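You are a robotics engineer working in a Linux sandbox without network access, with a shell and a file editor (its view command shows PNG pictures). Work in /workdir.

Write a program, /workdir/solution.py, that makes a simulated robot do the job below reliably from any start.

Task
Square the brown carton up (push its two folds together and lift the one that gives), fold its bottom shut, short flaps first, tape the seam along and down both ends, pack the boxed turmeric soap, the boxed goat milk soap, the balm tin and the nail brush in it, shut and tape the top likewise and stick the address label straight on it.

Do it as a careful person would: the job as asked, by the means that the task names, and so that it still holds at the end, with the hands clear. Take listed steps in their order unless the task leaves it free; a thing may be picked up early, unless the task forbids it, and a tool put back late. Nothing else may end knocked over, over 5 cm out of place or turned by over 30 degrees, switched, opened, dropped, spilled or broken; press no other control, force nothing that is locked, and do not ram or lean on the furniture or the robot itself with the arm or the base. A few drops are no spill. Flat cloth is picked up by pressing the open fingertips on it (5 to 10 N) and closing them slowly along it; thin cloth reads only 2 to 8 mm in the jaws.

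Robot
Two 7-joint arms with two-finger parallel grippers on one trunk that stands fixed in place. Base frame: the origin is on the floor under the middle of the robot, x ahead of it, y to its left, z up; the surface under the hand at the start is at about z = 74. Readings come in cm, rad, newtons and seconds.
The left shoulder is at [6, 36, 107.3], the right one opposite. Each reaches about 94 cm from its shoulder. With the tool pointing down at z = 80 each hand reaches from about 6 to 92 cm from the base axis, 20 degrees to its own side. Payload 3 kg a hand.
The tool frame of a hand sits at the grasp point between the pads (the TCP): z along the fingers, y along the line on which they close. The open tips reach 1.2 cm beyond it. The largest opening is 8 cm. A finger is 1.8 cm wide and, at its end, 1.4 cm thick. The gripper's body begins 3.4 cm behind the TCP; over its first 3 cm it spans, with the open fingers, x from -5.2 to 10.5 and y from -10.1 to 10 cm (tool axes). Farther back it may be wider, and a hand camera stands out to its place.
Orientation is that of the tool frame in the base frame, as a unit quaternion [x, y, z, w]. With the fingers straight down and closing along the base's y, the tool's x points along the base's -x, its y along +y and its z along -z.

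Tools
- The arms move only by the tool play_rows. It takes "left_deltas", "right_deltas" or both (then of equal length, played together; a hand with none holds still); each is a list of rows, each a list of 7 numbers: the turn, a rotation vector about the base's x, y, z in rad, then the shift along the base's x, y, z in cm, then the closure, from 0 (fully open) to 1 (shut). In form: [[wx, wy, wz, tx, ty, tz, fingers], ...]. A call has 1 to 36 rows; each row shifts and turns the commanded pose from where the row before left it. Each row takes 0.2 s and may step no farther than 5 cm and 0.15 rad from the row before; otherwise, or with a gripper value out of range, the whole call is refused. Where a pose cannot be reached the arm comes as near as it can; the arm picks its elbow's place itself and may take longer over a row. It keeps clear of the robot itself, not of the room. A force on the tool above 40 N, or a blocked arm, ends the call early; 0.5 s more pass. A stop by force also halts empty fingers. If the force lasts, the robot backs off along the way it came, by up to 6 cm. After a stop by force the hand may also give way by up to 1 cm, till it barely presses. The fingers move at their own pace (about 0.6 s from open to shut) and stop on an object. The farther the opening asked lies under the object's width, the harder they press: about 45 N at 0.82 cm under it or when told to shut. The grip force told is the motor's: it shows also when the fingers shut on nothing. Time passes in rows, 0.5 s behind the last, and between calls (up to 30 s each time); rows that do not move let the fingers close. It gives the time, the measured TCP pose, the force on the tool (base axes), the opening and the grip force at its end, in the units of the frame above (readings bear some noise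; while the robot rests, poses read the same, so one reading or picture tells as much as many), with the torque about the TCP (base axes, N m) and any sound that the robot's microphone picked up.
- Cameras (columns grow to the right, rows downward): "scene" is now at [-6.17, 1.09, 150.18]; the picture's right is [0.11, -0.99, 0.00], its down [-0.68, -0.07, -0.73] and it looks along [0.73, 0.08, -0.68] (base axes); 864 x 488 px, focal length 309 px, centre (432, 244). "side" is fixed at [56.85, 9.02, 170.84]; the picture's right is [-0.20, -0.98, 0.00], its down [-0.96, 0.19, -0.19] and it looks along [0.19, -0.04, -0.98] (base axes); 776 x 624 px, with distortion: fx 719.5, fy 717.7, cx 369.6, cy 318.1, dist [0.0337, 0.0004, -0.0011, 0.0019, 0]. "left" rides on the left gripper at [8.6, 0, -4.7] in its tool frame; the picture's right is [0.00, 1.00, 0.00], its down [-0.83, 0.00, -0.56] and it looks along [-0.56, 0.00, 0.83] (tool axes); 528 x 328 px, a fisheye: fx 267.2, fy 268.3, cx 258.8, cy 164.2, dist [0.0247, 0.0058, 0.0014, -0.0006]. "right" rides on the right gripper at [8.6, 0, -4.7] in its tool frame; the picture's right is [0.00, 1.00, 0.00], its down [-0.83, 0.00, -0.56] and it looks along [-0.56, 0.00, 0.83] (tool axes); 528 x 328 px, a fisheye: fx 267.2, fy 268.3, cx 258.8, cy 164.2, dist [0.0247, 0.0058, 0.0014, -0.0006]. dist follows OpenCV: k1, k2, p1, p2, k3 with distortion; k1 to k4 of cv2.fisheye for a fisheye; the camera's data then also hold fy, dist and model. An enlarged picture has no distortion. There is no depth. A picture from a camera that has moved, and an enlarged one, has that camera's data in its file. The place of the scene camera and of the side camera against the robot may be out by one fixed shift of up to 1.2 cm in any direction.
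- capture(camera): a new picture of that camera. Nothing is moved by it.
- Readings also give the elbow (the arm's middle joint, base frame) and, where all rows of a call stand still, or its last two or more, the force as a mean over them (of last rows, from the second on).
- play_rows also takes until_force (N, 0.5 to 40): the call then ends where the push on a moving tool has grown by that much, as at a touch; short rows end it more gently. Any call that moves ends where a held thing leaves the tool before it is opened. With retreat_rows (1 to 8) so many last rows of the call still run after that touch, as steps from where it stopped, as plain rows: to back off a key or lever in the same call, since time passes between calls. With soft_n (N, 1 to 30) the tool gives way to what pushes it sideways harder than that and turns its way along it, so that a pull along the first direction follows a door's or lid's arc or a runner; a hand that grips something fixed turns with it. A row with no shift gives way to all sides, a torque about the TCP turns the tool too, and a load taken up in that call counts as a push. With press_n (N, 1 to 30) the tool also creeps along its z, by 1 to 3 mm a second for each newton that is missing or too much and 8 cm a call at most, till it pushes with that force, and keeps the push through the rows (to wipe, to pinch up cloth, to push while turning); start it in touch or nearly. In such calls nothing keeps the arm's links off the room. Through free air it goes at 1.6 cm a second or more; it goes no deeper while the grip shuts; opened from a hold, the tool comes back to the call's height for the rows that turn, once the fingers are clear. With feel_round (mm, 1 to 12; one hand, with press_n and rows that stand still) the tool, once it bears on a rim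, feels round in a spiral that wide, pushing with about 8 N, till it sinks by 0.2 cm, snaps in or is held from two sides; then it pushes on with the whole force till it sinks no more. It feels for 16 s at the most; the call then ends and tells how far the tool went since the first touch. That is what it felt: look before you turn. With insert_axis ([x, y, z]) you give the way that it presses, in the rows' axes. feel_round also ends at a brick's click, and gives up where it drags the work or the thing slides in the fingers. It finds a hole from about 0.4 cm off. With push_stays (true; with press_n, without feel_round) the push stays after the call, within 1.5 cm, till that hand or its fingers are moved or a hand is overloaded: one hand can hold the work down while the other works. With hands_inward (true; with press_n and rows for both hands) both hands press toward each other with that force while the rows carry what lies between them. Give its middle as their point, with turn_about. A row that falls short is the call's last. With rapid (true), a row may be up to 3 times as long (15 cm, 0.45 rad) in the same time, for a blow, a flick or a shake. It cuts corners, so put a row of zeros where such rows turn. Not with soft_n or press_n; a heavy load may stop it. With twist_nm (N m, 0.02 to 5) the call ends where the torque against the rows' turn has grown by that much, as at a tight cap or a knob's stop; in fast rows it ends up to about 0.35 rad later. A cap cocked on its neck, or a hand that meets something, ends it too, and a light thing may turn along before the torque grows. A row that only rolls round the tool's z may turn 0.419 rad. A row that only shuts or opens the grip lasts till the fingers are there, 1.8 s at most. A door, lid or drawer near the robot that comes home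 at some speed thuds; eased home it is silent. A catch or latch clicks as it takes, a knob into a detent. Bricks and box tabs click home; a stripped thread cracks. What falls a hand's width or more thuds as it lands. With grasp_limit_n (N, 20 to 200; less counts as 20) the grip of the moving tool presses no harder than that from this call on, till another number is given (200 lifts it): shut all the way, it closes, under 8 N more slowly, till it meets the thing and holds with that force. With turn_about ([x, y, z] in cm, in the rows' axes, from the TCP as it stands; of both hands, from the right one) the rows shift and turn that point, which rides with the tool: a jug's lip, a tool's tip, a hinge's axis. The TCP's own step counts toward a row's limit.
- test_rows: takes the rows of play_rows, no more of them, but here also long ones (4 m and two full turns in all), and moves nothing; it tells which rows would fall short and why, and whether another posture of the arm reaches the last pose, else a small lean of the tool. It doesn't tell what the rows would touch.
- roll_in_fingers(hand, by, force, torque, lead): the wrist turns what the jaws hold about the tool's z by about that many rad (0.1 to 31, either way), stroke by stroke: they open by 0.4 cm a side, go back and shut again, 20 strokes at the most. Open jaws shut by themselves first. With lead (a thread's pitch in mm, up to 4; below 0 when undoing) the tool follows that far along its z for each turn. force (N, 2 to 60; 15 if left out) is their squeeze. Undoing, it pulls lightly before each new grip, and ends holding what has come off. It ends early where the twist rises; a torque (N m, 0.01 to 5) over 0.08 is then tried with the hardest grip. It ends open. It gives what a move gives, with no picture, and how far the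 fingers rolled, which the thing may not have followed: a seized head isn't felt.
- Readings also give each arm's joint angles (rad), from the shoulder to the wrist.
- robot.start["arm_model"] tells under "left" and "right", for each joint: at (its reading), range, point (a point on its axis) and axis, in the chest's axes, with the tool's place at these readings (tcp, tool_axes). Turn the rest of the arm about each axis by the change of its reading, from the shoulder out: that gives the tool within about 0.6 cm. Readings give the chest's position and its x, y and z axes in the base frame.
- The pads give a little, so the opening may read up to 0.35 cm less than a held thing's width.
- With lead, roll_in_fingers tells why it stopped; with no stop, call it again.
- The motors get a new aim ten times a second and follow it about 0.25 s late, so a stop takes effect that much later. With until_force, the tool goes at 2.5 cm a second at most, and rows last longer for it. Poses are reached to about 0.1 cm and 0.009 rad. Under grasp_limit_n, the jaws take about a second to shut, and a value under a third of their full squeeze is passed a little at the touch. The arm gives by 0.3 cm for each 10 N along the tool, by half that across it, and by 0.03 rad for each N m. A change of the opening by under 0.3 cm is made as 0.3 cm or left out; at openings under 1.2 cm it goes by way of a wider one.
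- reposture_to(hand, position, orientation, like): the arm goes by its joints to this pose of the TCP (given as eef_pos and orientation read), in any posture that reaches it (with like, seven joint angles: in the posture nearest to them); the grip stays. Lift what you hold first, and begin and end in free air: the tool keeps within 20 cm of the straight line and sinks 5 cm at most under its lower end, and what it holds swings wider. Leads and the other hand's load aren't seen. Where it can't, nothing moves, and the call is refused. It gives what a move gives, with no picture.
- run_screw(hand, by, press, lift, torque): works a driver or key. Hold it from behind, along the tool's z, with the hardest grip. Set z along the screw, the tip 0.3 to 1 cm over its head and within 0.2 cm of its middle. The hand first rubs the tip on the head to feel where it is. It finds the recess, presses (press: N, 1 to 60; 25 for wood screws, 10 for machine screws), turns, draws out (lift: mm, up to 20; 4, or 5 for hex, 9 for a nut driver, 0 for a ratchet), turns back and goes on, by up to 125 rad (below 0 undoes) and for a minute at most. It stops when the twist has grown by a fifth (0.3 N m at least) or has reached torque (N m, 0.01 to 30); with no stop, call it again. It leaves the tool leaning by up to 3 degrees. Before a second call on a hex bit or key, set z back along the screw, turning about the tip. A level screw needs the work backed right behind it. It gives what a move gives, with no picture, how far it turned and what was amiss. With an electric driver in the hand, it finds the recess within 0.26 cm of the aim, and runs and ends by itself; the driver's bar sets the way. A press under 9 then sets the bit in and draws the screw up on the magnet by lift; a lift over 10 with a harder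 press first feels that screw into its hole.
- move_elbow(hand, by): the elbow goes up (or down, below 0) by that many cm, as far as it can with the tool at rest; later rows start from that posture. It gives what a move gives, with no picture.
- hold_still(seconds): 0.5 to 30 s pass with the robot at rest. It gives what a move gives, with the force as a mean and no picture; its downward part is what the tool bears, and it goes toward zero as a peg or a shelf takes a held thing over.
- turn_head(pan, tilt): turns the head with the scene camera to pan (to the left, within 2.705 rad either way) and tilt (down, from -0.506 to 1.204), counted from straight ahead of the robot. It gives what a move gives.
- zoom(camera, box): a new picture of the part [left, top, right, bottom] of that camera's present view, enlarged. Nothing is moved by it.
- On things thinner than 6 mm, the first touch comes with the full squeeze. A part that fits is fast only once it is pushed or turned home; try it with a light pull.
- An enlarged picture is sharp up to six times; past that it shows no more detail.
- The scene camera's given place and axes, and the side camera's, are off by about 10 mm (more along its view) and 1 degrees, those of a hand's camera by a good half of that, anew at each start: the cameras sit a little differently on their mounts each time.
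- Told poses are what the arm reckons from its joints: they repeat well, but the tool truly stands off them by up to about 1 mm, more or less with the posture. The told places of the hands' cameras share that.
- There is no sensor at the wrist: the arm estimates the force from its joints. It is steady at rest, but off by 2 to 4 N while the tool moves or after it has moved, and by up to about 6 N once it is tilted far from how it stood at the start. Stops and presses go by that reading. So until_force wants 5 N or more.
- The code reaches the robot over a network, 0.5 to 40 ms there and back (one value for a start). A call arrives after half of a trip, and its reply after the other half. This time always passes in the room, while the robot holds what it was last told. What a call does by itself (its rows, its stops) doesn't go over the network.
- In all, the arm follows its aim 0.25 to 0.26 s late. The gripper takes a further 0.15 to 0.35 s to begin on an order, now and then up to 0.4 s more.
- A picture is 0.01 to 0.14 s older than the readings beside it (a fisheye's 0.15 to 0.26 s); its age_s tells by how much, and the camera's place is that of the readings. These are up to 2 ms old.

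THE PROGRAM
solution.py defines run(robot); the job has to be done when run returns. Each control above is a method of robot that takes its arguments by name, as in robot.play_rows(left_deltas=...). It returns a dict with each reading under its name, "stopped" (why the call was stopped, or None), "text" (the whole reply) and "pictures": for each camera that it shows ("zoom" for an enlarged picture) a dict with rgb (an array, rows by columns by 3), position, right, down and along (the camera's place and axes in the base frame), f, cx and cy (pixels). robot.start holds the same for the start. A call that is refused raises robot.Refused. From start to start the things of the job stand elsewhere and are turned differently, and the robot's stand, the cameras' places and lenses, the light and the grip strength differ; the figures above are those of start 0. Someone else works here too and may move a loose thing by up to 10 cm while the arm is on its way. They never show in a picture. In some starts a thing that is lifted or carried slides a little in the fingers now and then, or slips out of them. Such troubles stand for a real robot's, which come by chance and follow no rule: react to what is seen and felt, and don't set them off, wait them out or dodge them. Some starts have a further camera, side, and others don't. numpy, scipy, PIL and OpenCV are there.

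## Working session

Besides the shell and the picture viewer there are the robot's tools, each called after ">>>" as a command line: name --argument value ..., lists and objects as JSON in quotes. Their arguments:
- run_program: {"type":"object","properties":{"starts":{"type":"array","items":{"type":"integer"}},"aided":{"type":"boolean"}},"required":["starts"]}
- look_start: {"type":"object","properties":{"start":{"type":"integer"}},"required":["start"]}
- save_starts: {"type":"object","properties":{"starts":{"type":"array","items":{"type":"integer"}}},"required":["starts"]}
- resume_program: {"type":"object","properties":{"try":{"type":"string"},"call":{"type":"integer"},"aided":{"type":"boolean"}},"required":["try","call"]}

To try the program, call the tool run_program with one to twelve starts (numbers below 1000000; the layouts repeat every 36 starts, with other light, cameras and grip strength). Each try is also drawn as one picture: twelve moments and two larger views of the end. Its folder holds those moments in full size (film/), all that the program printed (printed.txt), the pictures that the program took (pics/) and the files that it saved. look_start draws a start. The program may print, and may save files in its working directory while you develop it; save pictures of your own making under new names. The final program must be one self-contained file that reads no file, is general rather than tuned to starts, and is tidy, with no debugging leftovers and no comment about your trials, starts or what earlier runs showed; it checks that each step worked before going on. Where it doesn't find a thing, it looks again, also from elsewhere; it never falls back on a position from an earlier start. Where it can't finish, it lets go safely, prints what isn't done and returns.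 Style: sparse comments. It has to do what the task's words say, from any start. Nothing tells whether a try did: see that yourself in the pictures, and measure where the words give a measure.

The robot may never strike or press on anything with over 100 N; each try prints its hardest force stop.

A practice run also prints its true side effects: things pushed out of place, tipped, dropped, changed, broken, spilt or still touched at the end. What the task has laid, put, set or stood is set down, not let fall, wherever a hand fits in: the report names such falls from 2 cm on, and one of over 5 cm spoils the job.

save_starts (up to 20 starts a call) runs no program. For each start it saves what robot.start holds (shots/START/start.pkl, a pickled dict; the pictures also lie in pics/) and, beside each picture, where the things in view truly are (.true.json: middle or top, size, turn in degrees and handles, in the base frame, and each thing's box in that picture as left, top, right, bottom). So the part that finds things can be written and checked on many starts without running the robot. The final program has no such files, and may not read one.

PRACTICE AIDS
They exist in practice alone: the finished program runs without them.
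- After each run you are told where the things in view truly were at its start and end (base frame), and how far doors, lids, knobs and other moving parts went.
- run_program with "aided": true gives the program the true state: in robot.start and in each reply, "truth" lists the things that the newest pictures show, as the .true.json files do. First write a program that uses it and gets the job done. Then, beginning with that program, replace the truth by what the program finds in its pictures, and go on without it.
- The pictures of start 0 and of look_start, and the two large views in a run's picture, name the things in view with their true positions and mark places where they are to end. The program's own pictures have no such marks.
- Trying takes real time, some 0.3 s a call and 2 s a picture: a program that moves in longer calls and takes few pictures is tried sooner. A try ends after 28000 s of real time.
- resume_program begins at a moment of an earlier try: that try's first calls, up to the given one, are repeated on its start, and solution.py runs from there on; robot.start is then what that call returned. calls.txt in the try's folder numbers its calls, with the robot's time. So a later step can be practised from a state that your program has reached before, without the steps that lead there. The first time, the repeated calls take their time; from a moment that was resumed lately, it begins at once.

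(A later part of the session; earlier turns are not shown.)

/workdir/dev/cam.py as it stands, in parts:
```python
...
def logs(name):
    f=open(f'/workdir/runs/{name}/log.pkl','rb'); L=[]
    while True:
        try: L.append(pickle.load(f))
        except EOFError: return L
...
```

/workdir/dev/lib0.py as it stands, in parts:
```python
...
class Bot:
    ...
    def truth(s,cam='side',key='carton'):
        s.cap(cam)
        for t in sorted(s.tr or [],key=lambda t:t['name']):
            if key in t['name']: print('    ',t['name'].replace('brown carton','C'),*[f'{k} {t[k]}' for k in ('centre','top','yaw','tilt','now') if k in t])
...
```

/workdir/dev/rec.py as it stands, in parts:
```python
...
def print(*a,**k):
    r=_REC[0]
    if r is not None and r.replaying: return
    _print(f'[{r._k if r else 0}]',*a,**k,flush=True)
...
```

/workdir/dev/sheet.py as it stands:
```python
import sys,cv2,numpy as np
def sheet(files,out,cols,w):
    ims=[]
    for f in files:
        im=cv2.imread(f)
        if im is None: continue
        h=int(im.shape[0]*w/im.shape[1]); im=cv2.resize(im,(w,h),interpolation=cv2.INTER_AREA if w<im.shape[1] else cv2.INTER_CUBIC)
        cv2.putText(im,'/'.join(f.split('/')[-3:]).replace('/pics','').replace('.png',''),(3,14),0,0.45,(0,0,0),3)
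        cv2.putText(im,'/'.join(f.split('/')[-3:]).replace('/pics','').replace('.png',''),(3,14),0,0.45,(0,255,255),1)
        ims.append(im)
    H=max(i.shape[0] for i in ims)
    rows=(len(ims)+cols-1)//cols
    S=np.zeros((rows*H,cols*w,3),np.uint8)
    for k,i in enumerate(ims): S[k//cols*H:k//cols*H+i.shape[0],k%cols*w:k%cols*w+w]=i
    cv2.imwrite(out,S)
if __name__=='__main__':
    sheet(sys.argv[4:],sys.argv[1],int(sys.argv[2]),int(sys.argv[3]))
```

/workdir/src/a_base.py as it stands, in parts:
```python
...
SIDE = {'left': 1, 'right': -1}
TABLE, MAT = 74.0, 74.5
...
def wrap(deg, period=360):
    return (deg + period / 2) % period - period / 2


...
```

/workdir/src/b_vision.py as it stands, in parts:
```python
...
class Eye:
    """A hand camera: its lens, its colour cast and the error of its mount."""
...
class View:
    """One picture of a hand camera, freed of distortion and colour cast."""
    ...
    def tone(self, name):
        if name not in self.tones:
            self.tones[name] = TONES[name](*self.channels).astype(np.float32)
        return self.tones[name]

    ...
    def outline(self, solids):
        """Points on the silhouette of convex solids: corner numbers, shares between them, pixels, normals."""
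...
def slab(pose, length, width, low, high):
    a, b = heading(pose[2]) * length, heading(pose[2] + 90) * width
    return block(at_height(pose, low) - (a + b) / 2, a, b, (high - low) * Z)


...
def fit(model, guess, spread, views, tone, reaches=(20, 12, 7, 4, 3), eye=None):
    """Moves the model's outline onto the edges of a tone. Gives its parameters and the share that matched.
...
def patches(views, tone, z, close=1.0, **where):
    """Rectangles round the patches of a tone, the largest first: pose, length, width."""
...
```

>>> run_program --starts '[0,3,8,13,17,21,26,30]' --aided true

```text
start 0: the program ran to its end; ended at 36 s after 38 calls; force stops 0; side effects: none; picture: runs/061_start0/film.png
truly, at the start (base frame, cm): boxed turmeric soap middle [63.1, 23.0, 75.8], turned -92.0 degrees; brown carton inside top [70.5, 0.4, 81.8], turned -102.0 degrees; boxed goat milk soap middle [64.0, 35.0, 75.8], turned -87.0 degrees; balm tin middle [73.1, 21.8, 75.8], turned -94.0 degrees; nail brush middle [74.4, 33.7, 75.9], turned -100.0 degrees; address label middle [84.7, 22.2, 81.5], turned -94.0 degrees; brown carton back bottom flap middle [63.0, -13.3, 75.1], turned to 0.0 degrees (shut 90.0, open 0.0); brown carton right bottom flap middle [62.7, -16.8, 74.4], turned to -0.0 degrees (shut 90.0, open 0.0); brown carton back wall middle [71.5, -15.1, 75.1], turned to 178.0 degrees (shut 90.0, open 0.0); brown carton front bottom flap middle [66.2, 1.3, 74.2], turned to 0.0 degrees (shut 90.0, open 0.0); brown carton left bottom flap middle [67.3, 4.7, 74.8], turned to 0.0 degrees (shut 90.0, open 0.0); goods mat middle [68.8, 28.6, 74.2], turned -94.0 degrees; brown carton back top flap middle [79.9, -16.9, 75.1], turned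 to 0.0 degrees (shut 90.0, open 0.0); brown carton left wall middle [75.3, 3.0, 74.8], turned to 2.0 degrees (shut 90.0, open 0.0); brown carton front top flap middle [83.0, -2.2, 74.2], turned to 0.0 degrees (shut 90.0, open 0.0); red tape gun middle [73.5, -39.4, 77.4], turned 19.0 degrees
truly, at the end (base frame, cm): brown carton middle [74.6, -0.5, 74.2], turned -102.0 degrees; boxed turmeric soap middle [63.1, 23.0, 75.8], turned -92.0 degrees; brown carton inside top [70.5, 0.4, 81.8], turned -102.0 degrees; boxed goat milk soap middle [64.0, 35.0, 75.8], turned -87.0 degrees; balm tin middle [73.1, 21.8, 75.8], turned -94.0 degrees; nail brush middle [74.4, 33.7, 75.9], turned -100.0 degrees; address label middle [84.7, 22.2, 81.5], turned -94.0 degrees; goods mat middle [68.8, 28.6, 74.2], turned -94.0 degrees; red tape gun middle [73.5, -39.4, 77.4], turned 19.0 degrees; tape mat middle [74.0, -38.7, 74.2], turned -81.0 degrees; label feeder middle [87.3, 22.0, 77.7], turned -94.0 degrees; brown carton right top flap middle [78.8, -20.3, 74.4], turned to -0.0 degrees (shut 90.0, open 0.0); brown carton right wall middle [70.7, -18.6, 74.4], turned to 2.0 degrees (shut 90.0, open 0.0); brown carton back top flap middle [79.9, -16.9, 75.1], turned to 0.0 degrees (shut 90.0, open 0.0); brown carton back wall middle [71.5, -15.1, 75.1], turned to 178.0 degrees (shut 90.0, open 0.0); brown carton right bottom flap middle [62.7, -16.8, 74.4], turned to -0.0 degrees (shut 90.0, open 0.0)
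truly, parts that move: brown carton back bottom flap turns from 90 (shut) to 0 (open) degrees: 0 at the start, 0 to 0 on the way, 0 at the end; brown carton right bottom flap turns from 90 (shut) to 0 (open) degrees: -0 at the start, -0 to -0 on the way, -0 at the end; brown carton back wall turns from 90 (shut) to 0 (open) degrees: 178 at the start, 178 to 178 on the way, 178 at the end; brown carton front bottom flap turns from 90 (shut) to 0 (open) degrees: 0 at the start, 0 to 0 on the way, 0 at the end; brown carton left bottom flap turns from 90 (shut) to 0 (open) degrees: 0 at the start, 0 to 0 on the way, 0 at the end; brown carton back top flap turns from 90 (shut) to 0 (open) degrees: 0 at the start, 0 to 0 on the way, 0 at the end; brown carton left wall turns from 90 (shut) to 0 (open) degrees: 2 at the start, 2 to 2 on the way, 2 at the end; brown carton front top flap turns from 90 (shut) to 0 (open) degrees: 0 at the start, 0 to 0 on the way, 0 at the end
[4] left (array([68.96690369, 28.69485092, 85.60128784]), 23.43077850341797, 18.73311996459961)
[4] right (array([ 73.98844147, -39.17485046,   8.74616241]), 31.893997192382812, 18.28487777709961)
[12] 180 t: 9.7
left_eef_pos: [72.81, 24.72, 96.16]
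left_orientation: [-0.368, 0.902, -0.017, -0.225]
left_force: [-1.1, -2.2, 3.5]
left_mean force: [-1.06, -2.01, 3.43]
left_ft_torque: [0.32, -0.27, 0.12]
lef

start 3: the program ran to its end; ended at 37 s after 38 calls; force stops 0; side effects: none; picture: runs/061_start3/film.png
truly, at the start (base frame, cm): brown carton middle [69.9, 1.9, 74.2], turned -79.0 degrees; boxed turmeric soap middle [61.8, 22.5, 75.8], turned -84.0 degrees; brown carton inside top [65.8, 1.1, 81.8], turned -79.0 degrees; boxed goat milk soap middle [61.1, 34.4, 75.8], turned -79.0 degrees; balm tin middle [71.8, 22.5, 75.8], turned -87.0 degrees; nail brush middle [71.5, 34.5, 75.9], turned -93.0 degrees; address label middle [84.8, 22.2, 81.5], turned -96.0 degrees; brown carton back bottom flap middle [64.2, -14.5, 75.1], turned to 0.0 degrees (shut 90.0, open 0.0); brown carton front bottom flap middle [61.4, 0.2, 74.2], turned to 0.0 degrees (shut 90.0, open 0.0); brown carton back wall middle [72.7, -12.9, 75.1], turned to 178.0 degrees (shut 90.0, open 0.0); goods mat middle [66.7, 28.7, 74.2], turned -87.0 degrees; brown carton left bottom flap middle [61.1, 3.8, 74.8], turned to 0.0 degrees (shut 90.0, open 0.0); brown carton left wall middle [69.2, 5.3, 74.8], turned to 2.0 degrees (shut 90.0, open 0.0); brown carton back top flap middle [81.2, -11.2, 75.1], turned to 0.0 degrees (shut 90.0, open 0.0); red tape gun middle [73.6, -37.9, 77.4], turned 7.0 degrees; tape mat middle [74.2, -37.3, 74.2], turned -93.0 degrees
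truly, at the end (base frame, cm): brown carton middle [69.9, 1.9, 74.2], turned -79.0 degrees; boxed turmeric soap middle [61.8, 22.5, 75.8], turned -84.0 degrees; brown carton inside top [65.8, 1.1, 81.8], turned -79.0 degrees; boxed goat milk soap middle [61.1, 34.4, 75.8], turned -79.0 degrees; balm tin middle [71.8, 22.5, 75.8], turned -87.0 degrees; nail brush middle [71.5, 34.5, 75.9], turned -93.0 degrees; address label middle [84.8, 22.2, 81.5], turned -96.0 degrees; goods mat middle [66.7, 28.7, 74.2], turned -87.0 degrees; red tape gun middle [73.6, -37.9, 77.4], turned 7.0 degrees; tape mat middle [74.2, -37.3, 74.2], turned -93.0 degrees; label feeder middle [87.4, 21.9, 77.7], turned -96.0 degrees; brown carton right wall middle [73.4, -16.3, 74.4], turned to 2.0 degrees (shut 90.0, open 0.0); brown carton right bottom flap middle [65.3, -17.9, 74.4], turned to -0.0 degrees (shut 90.0, open 0.0); brown carton right top flap middle [81.5, -14.8, 74.4], turned to -0.0 degrees (shut 90.0, open 0.0); brown carton back wall middle [72.7, -12.9, 75.1], turned to 178.0 degrees (shut 90.0, open 0.0); brown carton back bottom flap middle [64.2, -14.5, 75.1], turned to 0.0 degrees (shut 90.0, open 0.0)
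truly, parts that move: brown carton back bottom flap turns from 90 (shut) to 0 (open) degrees: 0 at the start, 0 to 0 on the way, 0 at the end; brown carton front bottom flap turns from 90 (shut) to 0 (open) degrees: 0 at the start, 0 to 0 on the way, 0 at the end; brown carton back wall turns from 90 (shut) to 0 (open) degrees: 178 at the start, 178 to 178 on the way, 178 at the end; brown carton left bottom flap turns from 90 (shut) to 0 (open) degrees: 0 at the start, 0 to 0 on the way, 0 at the end; brown carton left wall turns from 90 (shut) to 0 (open) degrees: 2 at the start, 2 to 2 on the way, 2 at the end; brown carton back top flap turns from 90 (shut) to 0 (open) degrees: 0 at the start, 0 to 0 on the way, 0 at the end; brown carton left top flap turns from 90 (shut) to 0 (open) degrees: 0 at the start, 0 to 0 on the way, 0 at the end; brown carton right wall turns from 90 (shut) to 0 (open) degrees: 2 at the start, 2 to 2 on the way, 2 at the end
[4] left (array([ 66.15762329,  28.56494904, -85.7108469 ]), 23.789438247680664, 18.697490692138672)
[4] right (array([ 74.00508118, -36.64310074,  -2.72631073]), 32.84373474121094, 18.764448165893555)
[12] 180 t: 9.7
left_eef_pos: [70.02, 24.65, 96.19]
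left_orientation: [-0.367, 0.903, -0.015, -0.223]
left_force: [-1.4, -0.2, 0.3]
left_mean force: [-1.42, -0.18, 0.27]
left_ft_torque: [-0.11, -0.14, 0.22]
le

start 8: the program ran to its end; ended at 38 s after 38 calls; force stops 0; side effects: none; picture: runs/061_start8/film.png
truly, at the start (base frame, cm): brown carton middle [71.9, 2.9, 74.2], turned -82.0 degrees; boxed turmeric soap middle [62.2, 24.1, 75.8], turned -96.0 degrees; brown carton inside top [67.7, 2.3, 81.9], turned -82.0 degrees; boxed goat milk soap middle [63.9, 35.9, 75.8], turned -91.0 degrees; balm tin middle [72.0, 22.1, 75.8], turned -98.0 degrees; nail brush middle [74.2, 33.9, 75.9], turned -104.0 degrees; address label middle [86.3, 23.6, 81.5], turned -95.0 degrees; brown carton back bottom flap middle [65.6, -13.2, 75.1], turned to 0.0 degrees (shut 90.0, open 0.0); brown carton back wall middle [74.1, -11.9, 75.1], turned to 178.0 degrees (shut 90.0, open 0.0); brown carton front bottom flap middle [63.4, 1.6, 74.2], turned to 0.0 degrees (shut 90.0, open 0.0); red tape gun middle [74.0, -33.4, 77.4], turned 5.0 degrees; brown carton left bottom flap middle [63.2, 5.2, 74.8], turned to 0.0 degrees (shut 90.0, open 0.0); tape mat middle [74.7, -32.8, 74.2], turned -95.0 degrees; brown carton back top flap middle [82.6, -10.7, 75.1], turned to 0.0 degrees (shut 90.0, open 0.0); brown carton left wall middle [71.4, 6.4, 74.8], turned to 2.0 degrees (shut 90.0, open 0.0); brown carton front top flap middle [80.4, 4.2, 74.2], turned to 0.0 degrees (shut 90.0, open 0.0)
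truly, at the end (base frame, cm): brown carton middle [71.9, 2.9, 74.2], turned -82.0 degrees; boxed turmeric soap middle [62.2, 24.1, 75.8], turned -96.0 degrees; brown carton inside top [67.7, 2.3, 81.9], turned -82.0 degrees; boxed goat milk soap middle [63.9, 35.9, 75.8], turned -91.0 degrees; balm tin middle [72.0, 22.1, 75.8], turned -98.0 degrees; nail brush middle [74.2, 33.9, 75.9], turned -104.0 degrees; address label middle [86.3, 23.6, 81.5], turned -95.0 degrees; goods mat middle [68.2, 29.3, 74.2], turned -98.0 degrees; red tape gun middle [74.0, -33.4, 77.4], turned 5.0 degrees; tape mat middle [74.7, -32.8, 74.2], turned -95.0 degrees; label feeder middle [88.9, 23.4, 77.7], turned -95.0 degrees; brown carton right wall middle [74.6, -15.4, 74.4], turned to 2.0 degrees (shut 90.0, open 0.0); brown carton right bottom flap middle [66.5, -16.6, 74.5], turned to 0.4 degrees (shut 90.0, open 0.0); brown carton right top flap middle [82.8, -14.2, 74.4], turned to -0.0 degrees (shut 90.0, open 0.0); brown carton back wall middle [74.1, -11.9, 75.1], turned to 178.0 degrees (shut 90.0, open 0.0); brown carton back bottom flap middle [65.6, -13.2, 75.1], turned to 0.0 degrees (shut 90.0, open 0.0)
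truly, parts that move: brown carton back bottom flap turns from 90 (shut) to 0 (open) degrees: 0 at the start, 0 to 0 on the way, 0 at the end; brown carton back wall turns from 90 (shut) to 0 (open) degrees: 178 at the start, 178 to 178 on the way, 178 at the end; brown carton front bottom flap turns from 90 (shut) to 0 (open) degrees: 0 at the start, 0 to 0 on the way, 0 at the end; brown carton left bottom flap turns from 90 (shut) to 0 (open) degrees: 0 at the start, 0 to 0 on the way, 0 at the end; brown carton back top flap turns from 90 (shut) to 0 (open) degrees: 0 at the start, 0 to 0 on the way, 0 at the end; brown carton left wall turns from 90 (shut) to 0 (open) degrees: 2 at the start, 2 to 2 on the way, 2 at the end; brown carton front top flap turns from 90 (shut) to 0 (open) degrees: 0 at the start, 0 to 0 on the way, 0 at the end; brown carton left top flap turns from 90 (shut) to 0 (open) degrees: 0 at the start, 0 to 0 on the way, 0 at the end
[4] left (array([67.88861084, 29.60347176, 82.50414276]), 22.614288330078125, 17.859222412109375)
[4] right (array([ 75.40965271, -33.27846527,  -5.71059418]), 33.25911331176758, 18.98033332824707)
[12] 180 t: 11.2
left_eef_pos: [71.82, 25.63, 96.18]
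left_orientation: [-0.369, 0.902, -0.015, -0.226]
left_force: [0.5, -0.2, 2.0]
left_mean force: [0.43, -0.21, 1.88]
left_ft_torque: [-0.09, -0.22, -0.23]
le

start 13: the program ran to its end; ended at 38 s after 38 calls; force stops 0; side effects: none; picture: runs/061_start13/film.png
truly, at the start (base frame, cm): brown carton middle [69.5, -0.1, 74.2], turned -71.0 degrees; boxed turmeric soap middle [59.7, 21.8, 75.8], turned -87.0 degrees; brown carton inside top [65.5, -1.5, 81.8], turned -71.0 degrees; boxed goat milk soap middle [59.6, 33.8, 75.8], turned -82.0 degrees; balm tin middle [69.7, 21.4, 75.8], turned -89.0 degrees; nail brush middle [70.0, 33.4, 75.9], turned -95.0 degrees; address label middle [88.0, 23.2, 81.5], turned -71.0 degrees; brown carton back bottom flap middle [66.2, -17.1, 75.1], turned to 0.0 degrees (shut 90.0, open 0.0); goods mat middle [64.9, 27.8, 74.2], turned -89.0 degrees; brown carton front bottom flap middle [61.4, -2.9, 74.2], turned to 0.0 degrees (shut 90.0, open 0.0); brown carton back wall middle [74.4, -14.3, 75.1], turned to 178.0 degrees (shut 90.0, open 0.0); brown carton left bottom flap middle [60.6, 0.5, 74.8], turned to 0.0 degrees (shut 90.0, open 0.0); brown carton left wall middle [68.4, 3.2, 74.8], turned to 2.0 degrees (shut 90.0, open 0.0); brown carton back top flap middle [82.5, -11.5, 75.1], turned to 0.0 degrees (shut 90.0, open 0.0); red tape gun middle [75.1, -37.9, 77.4], turned 21.0 degrees; brown carton front top flap middle [77.7, 2.7, 74.2], turned to 0.0 degrees (shut 90.0, open 0.0)
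truly, at the end (base frame, cm): brown carton middle [69.5, -0.1, 74.2], turned -71.0 degrees; boxed turmeric soap middle [59.7, 21.8, 75.8], turned -87.0 degrees; brown carton inside top [65.5, -1.5, 81.8], turned -71.0 degrees; boxed goat milk soap middle [59.6, 33.8, 75.8], turned -82.0 degrees; balm tin middle [69.7, 21.4, 75.8], turned -89.0 degrees; nail brush middle [70.0, 33.4, 75.9], turned -95.0 degrees; address label middle [88.0, 23.2, 81.5], turned -71.0 degrees; goods mat middle [64.9, 27.8, 74.2], turned -89.0 degrees; red tape gun middle [75.1, -37.9, 77.4], turned 21.0 degrees; tape mat middle [75.6, -37.2, 74.2], turned -79.0 degrees; label feeder middle [90.5, 24.0, 77.7], turned -71.0 degrees; brown carton right bottom flap middle [67.7, -20.3, 74.4], turned to -0.0 degrees (shut 90.0, open 0.0); brown carton right wall middle [75.5, -17.7, 74.4], turned to 2.0 degrees (shut 90.0, open 0.0); brown carton back bottom flap middle [66.2, -17.1, 75.1], turned to 0.0 degrees (shut 90.0, open 0.0); brown carton back wall middle [74.4, -14.3, 75.1], turned to 178.0 degrees (shut 90.0, open 0.0); brown carton left top flap middle [76.2, 5.9, 74.8], turned to 0.0 degrees (shut 90.0, open 0.0)
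truly, parts that move: brown carton back bottom flap turns from 90 (shut) to 0 (open) degrees: 0 at the start, 0 to 0 on the way, 0 at the end; brown carton front bottom flap turns from 90 (shut) to 0 (open) degrees: 0 at the start, 0 to 0 on the way, 0 at the end; brown carton back wall turns from 90 (shut) to 0 (open) degrees: 178 at the start, 178 to 178 on the way, 178 at the end; brown carton left bottom flap turns from 90 (shut) to 0 (open) degrees: 0 at the start, 0 to 0 on the way, 0 at the end; brown carton left wall turns from 90 (shut) to 0 (open) degrees: 2 at the start, 2 to 2 on the way, 2 at the end; brown carton back top flap turns from 90 (shut) to 0 (open) degrees: 0 at the start, 0 to 0 on the way, 0 at the end; brown carton front top flap turns from 90 (shut) to 0 (open) degrees: 0 at the start, 0 to 0 on the way, 0 at the end; brown carton left top flap turns from 90 (shut) to 0 (open) degrees: 0 at the start, 0 to 0 on the way, 0 at the end
[4] left (array([ 64.5  ,  26.875, -90.   ]), 23.75, 18.5)
[4] right (array([ 75.23557281, -37.42789459,  11.30993271]), 32.359153747558594, 18.483943939208984)
[12] 180 t: 10.1
left_eef_pos: [68.37, 23.03, 96.17]
left_orientation: [-0.367, 0.903, -0.018, -0.224]
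left_force: [-1.2, -1.0, -2.4]
left_mean force: [-1.25, -0.94, -2.48]
left_ft_torque: [-0.12, 0.04, 0.05]

start 17: the program ran to its end; ended at 37 s after 38 calls; force stops 0; side effects: none; picture: runs/061_start17/film.png
truly, at the start (base frame, cm): brown carton middle [67.8, -0.1, 74.2], turned -89.0 degrees; boxed turmeric soap middle [63.2, 24.2, 75.8], turned -92.0 degrees; brown carton inside top [63.6, -0.2, 81.9], turned -89.0 degrees; boxed goat milk soap middle [64.2, 36.2, 75.8], turned -87.0 degrees; balm tin middle [73.2, 22.9, 75.8], turned -95.0 degrees; nail brush middle [74.5, 34.8, 75.9], turned -101.0 degrees; address label middle [86.2, 23.9, 81.5], turned -90.0 degrees; brown carton back wall middle [68.1, -15.1, 75.1], turned to 178.0 degrees (shut 90.0, open 0.0); brown carton back bottom flap middle [59.5, -15.3, 75.1], turned to 0.0 degrees (shut 90.0, open 0.0); brown carton back top flap middle [76.8, -14.9, 75.1], turned to 0.0 degrees (shut 90.0, open 0.0); brown carton front bottom flap middle [59.2, -0.3, 74.2], turned to 0.0 degrees (shut 90.0, open 0.0); brown carton left wall middle [67.8, 3.4, 74.8], turned to 2.0 degrees (shut 90.0, open 0.0); brown carton front top flap middle [76.5, 0.1, 74.2], turned to 0.1 degrees (shut 90.0, open 0.0); brown carton left bottom flap middle [59.5, 3.2, 74.9], turned to 0.0 degrees (shut 90.0, open 0.0); red tape gun middle [72.3, -36.5, 77.4], turned -2.0 degrees; brown carton left top flap middle [76.0, 3.6, 74.8], turned to 0.0 degrees (shut 90.0, open 0.0)
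truly, at the end (base frame, cm): brown carton middle [67.8, -0.1, 74.2], turned -89.0 degrees; boxed turmeric soap middle [63.2, 24.2, 75.8], turned -92.0 degrees; brown carton inside top [63.6, -0.2, 81.9], turned -89.0 degrees; boxed goat milk soap middle [64.2, 36.2, 75.8], turned -87.0 degrees; balm tin middle [73.2, 22.9, 75.8], turned -95.0 degrees; nail brush middle [74.5, 34.8, 75.9], turned -101.0 degrees; address label middle [86.2, 23.9, 81.5], turned -90.0 degrees; goods mat middle [68.9, 29.8, 74.2], turned -95.0 degrees; red tape gun middle [72.3, -36.5, 77.4], turned -2.0 degrees; tape mat middle [73.0, -36.1, 74.2], turned -102.0 degrees; label feeder middle [88.8, 23.9, 77.7], turned -90.0 degrees; brown carton right top flap middle [76.5, -18.4, 74.5], turned to -0.0 degrees (shut 90.0, open 0.0); brown carton right wall middle [68.2, -18.6, 74.5], turned to 2.0 degrees (shut 90.0, open 0.0); brown carton back top flap middle [76.8, -14.9, 75.1], turned to 0.0 degrees (shut 90.0, open 0.0); brown carton back wall middle [68.1, -15.1, 75.1], turned to 178.0 degrees (shut 90.0, open 0.0); brown carton right bottom flap middle [60.0, -18.8, 74.5], turned to 0.4 degrees (shut 90.0, open 0.0)
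truly, parts that move: brown carton back wall turns from 90 (shut) to 0 (open) degrees: 178 at the start, 178 to 178 on the way, 178 at the end; brown carton back bottom flap turns from 90 (shut) to 0 (open) degrees: 0 at the start, 0 to 0 on the way, 0 at the end; brown carton back top flap turns from 90 (shut) to 0 (open) degrees: 0 at the start, 0 to 0 on the way, 0 at the end; brown carton front bottom flap turns from 90 (shut) to 0 (open) degrees: 0 at the start, 0 to 0 on the way, 0 at the end; brown carton left wall turns from 90 (shut) to 0 (open) degrees: 2 at the start, 2 to 2 on the way, 2 at the end; brown carton front top flap turns from 90 (shut) to 0 (open) degrees: 0.1 at the start, 0.1 to 0.1 on the way, 0.1 at the end; brown carton left bottom flap turns from 90 (shut) to 0 (open) degrees: 0 at the start, 0 to 0 on the way, 0 at the end; brown carton left top flap turns from 90 (shut) to 0 (open) degrees: 0 at the start, 0 to 0 on the way, 0 at the end
[4] left (array([68.03594208, 30.34276962, 86.26860046]), 22.8807373046875, 17.967266082763672)
[4] right (array([ 73.3753891 , -36.66008759, -12.77124786]), 32.73299026489258, 18.585214614868164)
[12] 180 t: 9.9
left_eef_pos: [72.61, 26.99, 95.87]
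left_orientation: [-0.31, 0.916, -0.012, -0.255]
left_force: [1.2, -0.1, 1.1]
left_mean force: [1.13, -0.04, 1.04]
left_ft_torque: [0.31, -0.02, -0.17]
left_

start 21: the program ran to its end; ended at 37 s after 38 calls; force stops 0; side effects: none; picture: runs/061_start21/film.png
truly, at the start (base frame, cm): brown carton middle [69.4, 2.1, 74.2], turned -90.0 degrees; boxed turmeric soap middle [63.3, 23.2, 75.8], turned -83.0 degrees; brown carton inside top [65.2, 2.1, 81.8], turned -90.0 degrees; boxed goat milk soap middle [62.3, 35.2, 75.8], turned -78.0 degrees; balm tin middle [73.3, 23.6, 75.8], turned -85.0 degrees; nail brush middle [72.7, 35.6, 75.9], turned -91.0 degrees; address label middle [87.8, 22.9, 81.5], turned -95.0 degrees; brown carton back wall middle [69.3, -12.9, 75.1], turned to 178.0 degrees (shut 90.0, open 0.0); brown carton back bottom flap middle [60.7, -12.8, 75.1], turned to 0.0 degrees (shut 90.0, open 0.0); brown carton back top flap middle [78.0, -12.9, 75.1], turned to 0.0 degrees (shut 90.0, open 0.0); goods mat middle [67.9, 29.7, 74.2], turned -85.0 degrees; brown carton front bottom flap middle [60.8, 2.1, 74.2], turned to 0.0 degrees (shut 90.0, open 0.0); red tape gun middle [72.5, -40.5, 77.4], turned 17.0 degrees; brown carton front top flap middle [78.0, 2.1, 74.2], turned to 0.0 degrees (shut 90.0, open 0.0); brown carton left wall middle [69.4, 5.6, 74.8], turned to 2.0 degrees (shut 90.0, open 0.0); brown carton left bottom flap middle [61.2, 5.6, 74.8], turned to 0.0 degrees (shut 90.0, open 0.0)
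truly, at the end (base frame, cm): brown carton middle [69.4, 2.1, 74.2], turned -90.0 degrees; boxed turmeric soap middle [63.3, 23.2, 75.8], turned -83.0 degrees; brown carton inside top [65.2, 2.1, 81.8], turned -90.0 degrees; boxed goat milk soap middle [62.3, 35.2, 75.8], turned -78.0 degrees; balm tin middle [73.3, 23.6, 75.8], turned -85.0 degrees; nail brush middle [72.7, 35.6, 75.9], turned -91.0 degrees; address label middle [87.8, 22.9, 81.5], turned -95.0 degrees; goods mat middle [67.9, 29.7, 74.2], turned -85.0 degrees; red tape gun middle [72.5, -40.5, 77.4], turned 17.0 degrees; tape mat middle [73.0, -39.8, 74.2], turned -83.0 degrees; label feeder middle [90.4, 22.7, 77.7], turned -95.0 degrees; brown carton right wall middle [69.3, -16.4, 74.4], turned to 2.0 degrees (shut 90.0, open 0.0); brown carton right top flap middle [77.6, -16.4, 74.4], turned to -0.0 degrees (shut 90.0, open 0.0); brown carton right bottom flap middle [61.1, -16.4, 74.4], turned to -0.0 degrees (shut 90.0, open 0.0); brown carton back wall middle [69.3, -12.9, 75.1], turned to 178.0 degrees (shut 90.0, open 0.0); brown carton back top flap middle [78.0, -12.9, 75.1], turned to 0.0 degrees (shut 90.0, open 0.0)
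truly, parts that move: brown carton back wall turns from 90 (shut) to 0 (open) degrees: 178 at the start, 178 to 178 on the way, 178 at the end; brown carton back bottom flap turns from 90 (shut) to 0 (open) degrees: 0 at the start, 0 to 0 on the way, 0 at the end; brown carton back top flap turns from 90 (shut) to 0 (open) degrees: 0 at the start, 0 to 0 on the way, 0 at the end; brown carton front bottom flap turns from 90 (shut) to 0 (open) degrees: 0 at the start, 0 to 0 on the way, 0 at the end; brown carton front top flap turns from 90 (shut) to 0 (open) degrees: 0 at the start, 0 to 0 on the way, 0 at the end; brown carton left wall turns from 90 (shut) to 0 (open) degrees: 2 at the start, 2 to 2 on the way, 2 at the end; brown carton left bottom flap turns from 90 (shut) to 0 (open) degrees: 0 at the start, 0 to 0 on the way, 0 at the end; brown carton left top flap turns from 90 (shut) to 0 (open) degrees: 0 at the start, 0 to 0 on the way, 0 at the end
[4] left (array([ 67.7779541 ,  28.54882622, -85.10090733]), 23.108125686645508, 18.197559356689453)
[4] right (array([ 73.1812439 , -39.67755127,   5.63068295]), 32.437801361083984, 18.330142974853516)
[12] 180 t: 10.2
left_eef_pos: [72.48, 25.31, 95.87]
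left_orientation: [-0.308, 0.916, -0.013, -0.255]
left_force: [1.5, -1.6, -2.0]
left_mean force: [1.54, -1.62, -2.01]
left_ft_torque: [0.34, 0.21, 0.04]
lef

start 26: the program ran to its end; ended at 39 s after 38 calls; force stops 0; side effects: none; picture: runs/061_start26/film.png
truly, at the start (base frame, cm): brown carton middle [68.6, -0.9, 74.2], turned -103.0 degrees; boxed turmeric soap middle [62.9, 23.7, 75.8], turned -96.0 degrees; brown carton inside top [64.5, 0.1, 81.8], turned -103.0 degrees; boxed goat milk soap middle [64.6, 35.6, 75.8], turned -91.0 degrees; balm tin middle [72.7, 21.8, 75.8], turned -98.0 degrees; nail brush middle [74.8, 33.6, 75.9], turned -104.0 degrees; address label middle [88.2, 23.1, 81.5], turned -93.0 degrees; brown carton back bottom flap middle [56.7, -13.5, 75.1], turned to 0.0 degrees (shut 90.0, open 0.0); brown carton front bottom flap middle [60.2, 1.1, 74.2], turned to 0.0 degrees (shut 90.0, open 0.0); brown carton right bottom flap middle [56.3, -17.0, 74.4], turned to -0.0 degrees (shut 90.0, open 0.0); brown carton left bottom flap middle [61.4, 4.4, 74.8], turned to 0.0 degrees (shut 90.0, open 0.0); brown carton back wall middle [65.1, -15.5, 75.1], turned to 178.0 degrees (shut 90.0, open 0.0); brown carton left wall middle [69.4, 2.5, 74.8], turned to 2.0 degrees (shut 90.0, open 0.0); brown carton back top flap middle [73.5, -17.5, 75.1], turned to 0.0 degrees (shut 90.0, open 0.0); goods mat middle [68.9, 28.9, 74.2], turned -98.0 degrees; brown carton front top flap middle [77.0, -2.9, 74.2], turned to 0.0 degrees (shut 90.0, open 0.0)
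truly, at the end (base frame, cm): brown carton middle [68.6, -0.9, 74.2], turned -103.0 degrees; boxed turmeric soap middle [62.9, 23.7, 75.8], turned -96.0 degrees; brown carton inside top [64.5, 0.1, 81.8], turned -103.0 degrees; boxed goat milk soap middle [64.6, 35.6, 75.8], turned -91.0 degrees; balm tin middle [72.7, 21.8, 75.8], turned -98.0 degrees; nail brush middle [74.8, 33.6, 75.9], turned -104.0 degrees; address label middle [88.2, 23.1, 81.5], turned -93.0 degrees; goods mat middle [68.9, 28.9, 74.2], turned -98.0 degrees; red tape gun middle [74.5, -40.4, 77.4], turned 7.0 degrees; tape mat middle [75.1, -39.8, 74.2], turned -93.0 degrees; label feeder middle [90.8, 23.0, 77.7], turned -93.0 degrees; brown carton right top flap middle [72.3, -20.8, 74.4], turned to -0.0 degrees (shut 90.0, open 0.0); brown carton back top flap middle [73.5, -17.5, 75.1], turned to 0.0 degrees (shut 90.0, open 0.0); brown carton right wall middle [64.3, -18.9, 74.4], turned to 2.0 degrees (shut 90.0, open 0.0); brown carton back wall middle [65.1, -15.5, 75.1], turned to 178.0 degrees (shut 90.0, open 0.0); brown carton right bottom flap middle [56.3, -17.0, 74.4], turned to -0.0 degrees (shut 90.0, open 0.0)
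truly, parts that move: brown carton back bottom flap turns from 90 (shut) to 0 (open) degrees: 0 at the start, 0 to 0 on the way, 0 at the end; brown carton front bottom flap turns from 90 (shut) to 0 (open) degrees: 0 at the start, 0 to 0 on the way, 0 at the end; brown carton right bottom flap turns from 90 (shut) to 0 (open) degrees: -0 at the start, -0 to -0 on the way, -0 at the end; brown carton left bottom flap turns from 90 (shut) to 0 (open) degrees: 0 at the start, 0 to 0 on the way, 0 at the end; brown carton back wall turns from 90 (shut) to 0 (open) degrees: 178 at the start, 178 to 178 on the way, 178 at the end; brown carton left wall turns from 90 (shut) to 0 (open) degrees: 2 at the start, 2 to 2 on the way, 2 at the end; brown carton back top flap turns from 90 (shut) to 0 (open) degrees: 0 at the start, 0 to 0 on the way, 0 at the end; brown carton front top flap turns from 90 (shut) to 0 (open) degrees: 0 at the start, 0 to 0 on the way, 0 at the end
[4] left (array([67.97987366, 29.45262909, 81.51105499]), 23.201946258544922, 18.18291664123535)
[4] right (array([ 75.7885437 , -40.30157852,  -3.4682312 ]), 32.493408203125, 18.443429946899414)
[12] 180 t: 10.4
left_eef_pos: [71.92, 25.49, 96.23]
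left_orientation: [-0.367, 0.902, -0.017, -0.227]
left_force: [-3.0, 2.6, 0.8]
left_mean force: [-2.9, 2.52, 0.73]
left_ft_torque: [-0.14, -0.28, 0.19]
left

start 30: the program ran to its end; ended at 39 s after 38 calls; force stops 0; side effects: none; picture: runs/061_start30/film.png
truly, at the start (base frame, cm): boxed turmeric soap middle [64.6, 22.1, 75.8], turned -83.0 degrees; brown carton inside top [66.9, 2.4, 81.8], turned -94.0 degrees; boxed goat milk soap middle [63.6, 34.1, 75.8], turned -78.0 degrees; balm tin middle [74.6, 22.5, 75.8], turned -85.0 degrees; nail brush middle [74.0, 34.5, 75.9], turned -91.0 degrees; address label middle [85.9, 23.1, 81.5], turned -96.0 degrees; brown carton back wall middle [69.9, -12.9, 75.1], turned to 178.0 degrees (shut 90.0, open 0.0); brown carton back bottom flap middle [61.3, -12.2, 75.1], turned to 0.0 degrees (shut 90.0, open 0.0); brown carton right bottom flap middle [61.5, -15.8, 74.4], turned to -0.0 degrees (shut 90.0, open 0.0); brown carton back top flap middle [78.6, -13.5, 75.1], turned to 0.0 degrees (shut 90.0, open 0.0); red tape gun middle [74.5, -36.8, 77.4], turned 23.0 degrees; tape mat middle [74.9, -36.1, 74.2], turned -77.0 degrees; brown carton front bottom flap middle [62.5, 2.7, 74.2], turned to 0.0 degrees (shut 90.0, open 0.0); brown carton left wall middle [71.3, 5.6, 74.8], turned to 2.0 degrees (shut 90.0, open 0.0); brown carton front top flap middle [79.7, 1.4, 74.2], turned to 0.0 degrees (shut 90.0, open 0.0); brown carton left bottom flap middle [63.1, 6.2, 74.8], turned to 0.0 degrees (shut 90.0, open 0.0)
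truly, at the end (base frame, cm): brown carton middle [71.1, 2.1, 74.2], turned -94.0 degrees; boxed turmeric soap middle [64.6, 22.1, 75.8], turned -83.0 degrees; brown carton inside top [66.9, 2.4, 81.8], turned -94.0 degrees; boxed goat milk soap middle [63.6, 34.1, 75.8], turned -78.0 degrees; balm tin middle [74.6, 22.5, 75.8], turned -85.0 degrees; nail brush middle [74.0, 34.5, 75.9], turned -91.0 degrees; address label middle [85.9, 23.1, 81.5], turned -96.0 degrees; goods mat middle [69.3, 28.6, 74.2], turned -85.0 degrees; red tape gun middle [74.5, -36.8, 77.4], turned 23.0 degrees; tape mat middle [74.9, -36.1, 74.2], turned -77.0 degrees; label feeder middle [88.5, 22.8, 77.7], turned -96.0 degrees; brown carton right top flap middle [77.9, -17.0, 74.4], turned to -0.0 degrees (shut 90.0, open 0.0); brown carton right wall middle [69.7, -16.4, 74.4], turned to 2.0 degrees (shut 90.0, open 0.0); brown carton back top flap middle [78.6, -13.5, 75.1], turned to 0.0 degrees (shut 90.0, open 0.0); brown carton back wall middle [69.9, -12.9, 75.1], turned to 178.0 degrees (shut 90.0, open 0.0); brown carton right bottom flap middle [61.5, -15.8, 74.4], turned to -0.0 degrees (shut 90.0, open 0.0)
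truly, parts that move: brown carton back wall turns from 90 (shut) to 0 (open) degrees: 178 at the start, 178 to 178 on the way, 178 at the end; brown carton back bottom flap turns from 90 (shut) to 0 (open) degrees: 0 at the start, 0 to 0 on the way, 0 at the end; brown carton right bottom flap turns from 90 (shut) to 0 (open) degrees: -0 at the start, -0 to -0 on the way, -0 at the end; brown carton back top flap turns from 90 (shut) to 0 (open) degrees: 0 at the start, 0 to 0 on the way, 0 at the end; brown carton front bottom flap turns from 90 (shut) to 0 (open) degrees: 0 at the start, 0 to 0 on the way, 0 at the end; brown carton left wall turns from 90 (shut) to 0 (open) degrees: 2 at the start, 2 to 2 on the way, 2 at the end; brown carton front top flap turns from 90 (shut) to 0 (open) degrees: 0 at the start, 0 to 0 on the way, 0 at the end; brown carton left bottom flap turns from 90 (shut) to 0 (open) degrees: 0 at the start, 0 to 0 on the way, 0 at the end
[4] left (array([ 69.56896973,  27.67241478, -85.23635817]), 23.54339599609375, 18.560667037963867)
[4] right (array([ 73.92163086, -35.96298981,  13.0918932 ]), 32.38010787963867, 18.568445205688477)
[12] 180 t: 10.9
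left_eef_pos: [73.41, 23.76, 96.22]
left_orientation: [-0.366, 0.902, -0.015, -0.226]
left_force: [-1.5, -0.8, -1.0]
left_mean force: [-1.59, -0.83, -1.01]
left_ft_torque: [-0.07, -0.08, -0.17
```

```bash
cd /workdir; ls runs/061_start8/pics | tr '\n' ' '; python3 dev/sheet.py dev/s.png 4 400 $(ls runs/061_start8/pics/*.png | grep -v 000_ | head -20)
```

```text
000_left.json 000_left.png 000_right.json 000_right.png 000_scene.json 000_scene.png 000_side.json 000_side.png 003_left.json 003_left.png 004_right.json 004_right.png 008_left.json 008_left.png 009_right.json 009_right.png 012_left.json 012_left.png 013_right.json 013_right.png 017_left.json 017_left.png 018_right.json 018_right.png 021_left.json 021_left.png 022_right.json 022_right.png 026_left.json 026_left.png 027_right.json 027_right.png 030_left.json 030_left.png 031_right.json 031_right.png 035_left.json 035_left.png 036_right.json 036_right.png 039_left.json 039_left.png 043_left.json 043_left.png 
```

View /workdir/dev/s.png

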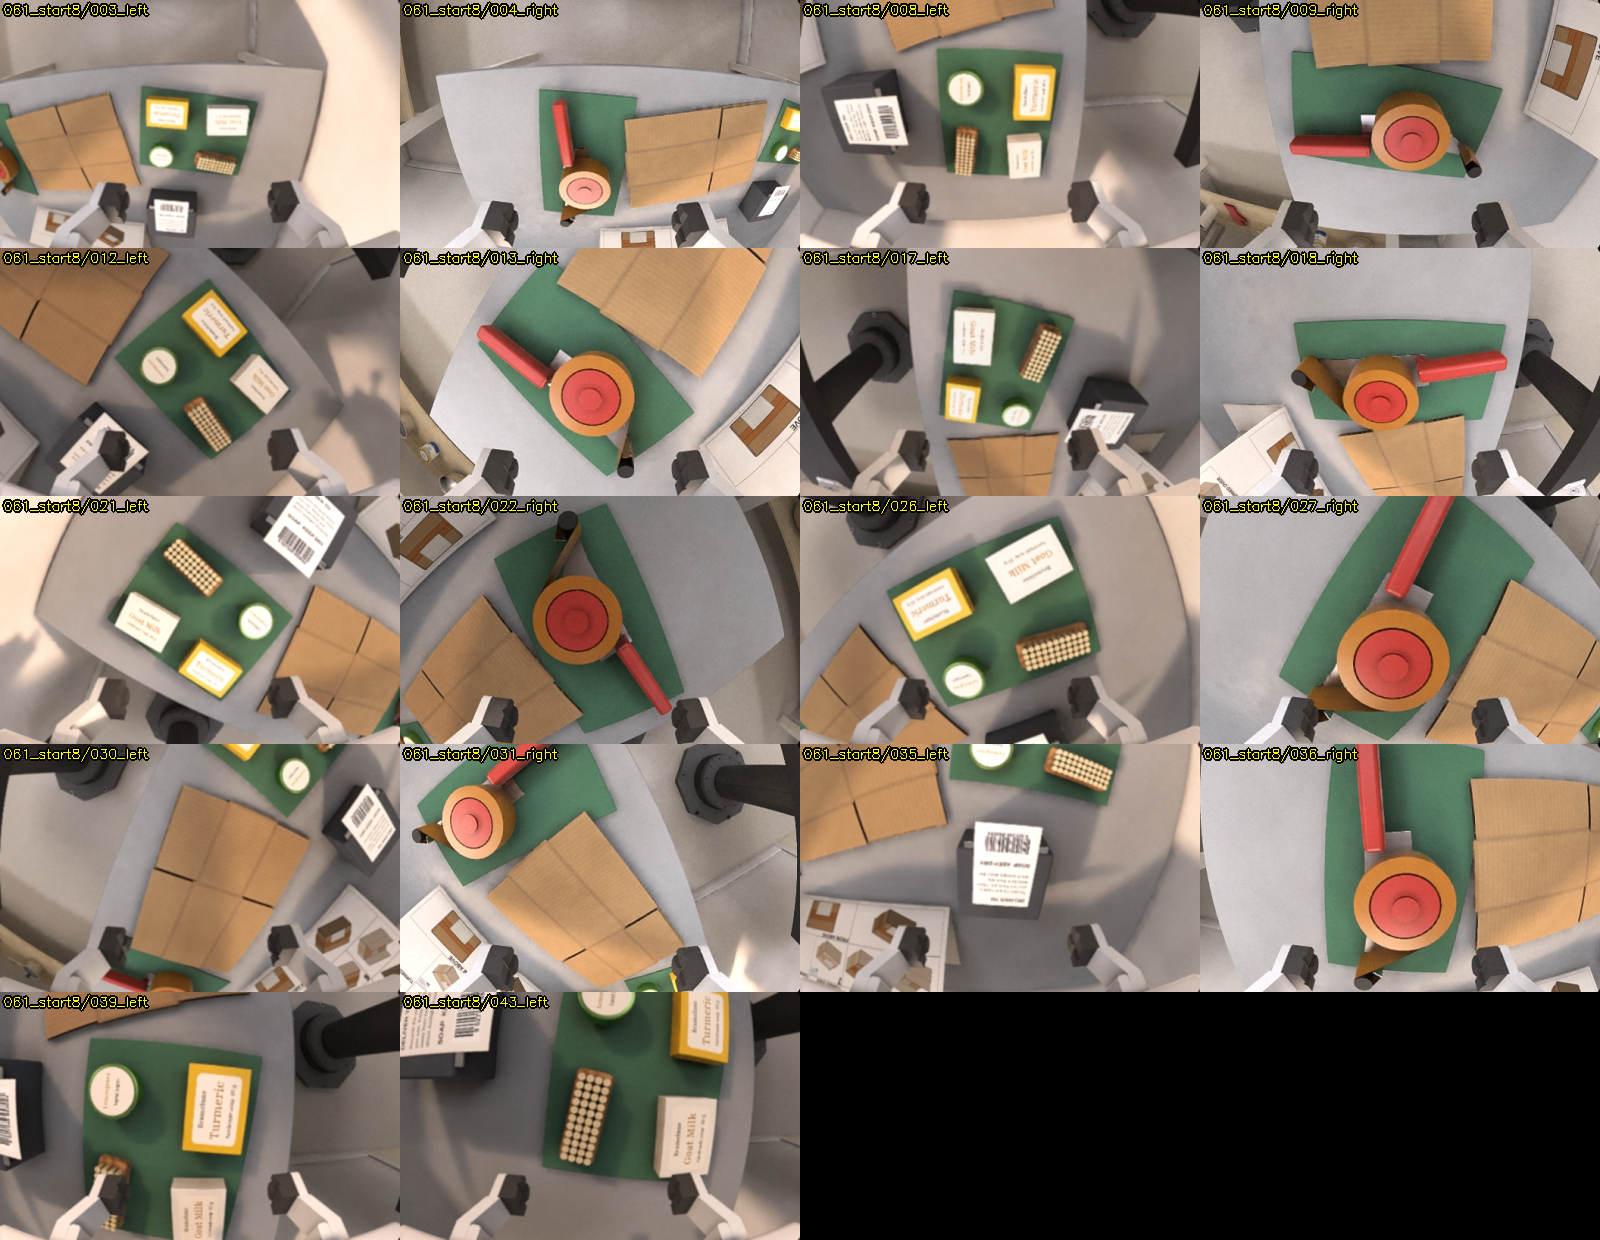

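```bash
cd /workdir; cat > dev/off.py <<'EOF'
import sys,glob,time; sys.path.insert(0,'/workdir/dev')
import cam
for f in sorted(glob.glob('/workdir/src/[a-d]_*.py')): exec(compile(open(f).read(),f,'exec'))
np.set_printoptions(precision=2, suppress=True, linewidth=170)
def load(name):
    L=cam.logs(name); eyes={}; V={'left':[],'right':[]}; T={t['name']:t for t in L[0].get('truth',[])}
    for i,(nm,kw,r) in enumerate(L[1:],1):
        if nm=='capture' and kw['camera'] in V:
            h=kw['camera']; s=r['pictures'][h]
            if h not in eyes: eyes[h]=Eye(s)
            v=View(eyes[h],s,r[h+'_width']); v.n=i; v.h=h; v.reply=r; v.truth={t['name']:t for t in r.get('truth',[])}
            v.rgb=cv2.remap(np.ascontiguousarray(s['rgb']),eyes[h].u,eyes[h].v,cv2.INTER_LINEAR); V[h].append(v)
            for k,t in v.truth.items(): T.setdefault(k,t)
    return V,eyes,T
def draw(v,solids=None,tone=None):
    im=v.rgb[:,:,::-1].copy() if tone is None else cv2.cvtColor((v.tone(tone)*255).astype(np.uint8),cv2.COLOR_GRAY2BGR)
    im[~v.valid]=im[~v.valid]//2+np.array([90,0,0],np.uint8)
    if solids is not None:
        e,t,p,n=v.outline(solids)
        for q in p: cv2.circle(im,(int(round(q[0])),int(round(q[1]))),1,(255,0,255),-1)
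    cv2.putText(im,f'{v.n}{v.h[0]}',(3,16),0,.6,(0,255,255),2)
    return im
def show(ims,cols=3,w=520,out='/workdir/dev/s.png'):
    ims=[cv2.resize(i,(w,int(i.shape[0]*w/i.shape[1])),interpolation=cv2.INTER_AREA) for i in ims]
    H=max(i.shape[0] for i in ims); S=np.zeros(((len(ims)+cols-1)//cols*H,cols*w,3),np.uint8)
    for k,i in enumerate(ims): S[k//cols*H:k//cols*H+i.shape[0],k%cols*w:k%cols*w+w]=i
    cv2.imwrite(out,S)
SURVEY=sorted(x.split('/')[-1] for x in glob.glob('/workdir/runs/061_*'))
EOF
cat > dev/t.py <<'EOF'
exec(open('/workdir/dev/off.py').read())
for name in SURVEY:
    V,E,T=load(name)
    for h,key,size in (('left','goods mat',(24,19)),('right','tape mat',(33,19))):
        P=[p for p in patches(V[h][:1],'green',MAT,close=3) if p[0][1]*SIDE[h]>0][0][0]
        model=lambda x:[slab(x,size[0]+x[3],size[1]+x[4],TABLE,MAT)]
        t0=time.process_time()
        x,q=fit(model,[*P,0,0],(2,2,8,.5,.5),V[h][:6],'green',eye=E[h],reaches=(20,14,9,5,3,3))
        t=T[key]; print(name[4:],h[0],x[:2]-t['centre'][:2],'%.1f'%wrap(x[2]-t['yaw']-(0 if h=='left' else 100),90),x[3:],'%.2f'%q,E[h].mount,t['size'],'%.1fs'%(time.process_time()-t0))
        if name.endswith('t8') and h=='left': show([draw(v,model(x),'green') for v in V[h][:6]])
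EOF
python3 dev/t.py
```

```text
Traceback (most recent call last):
  File "/workdir/dev/t.py", line 3, in <module>
    V,E,T=load(name)
          ~~~~^^^^^^
  File "<string>", line 11, in load
KeyError: 'left_width'
```

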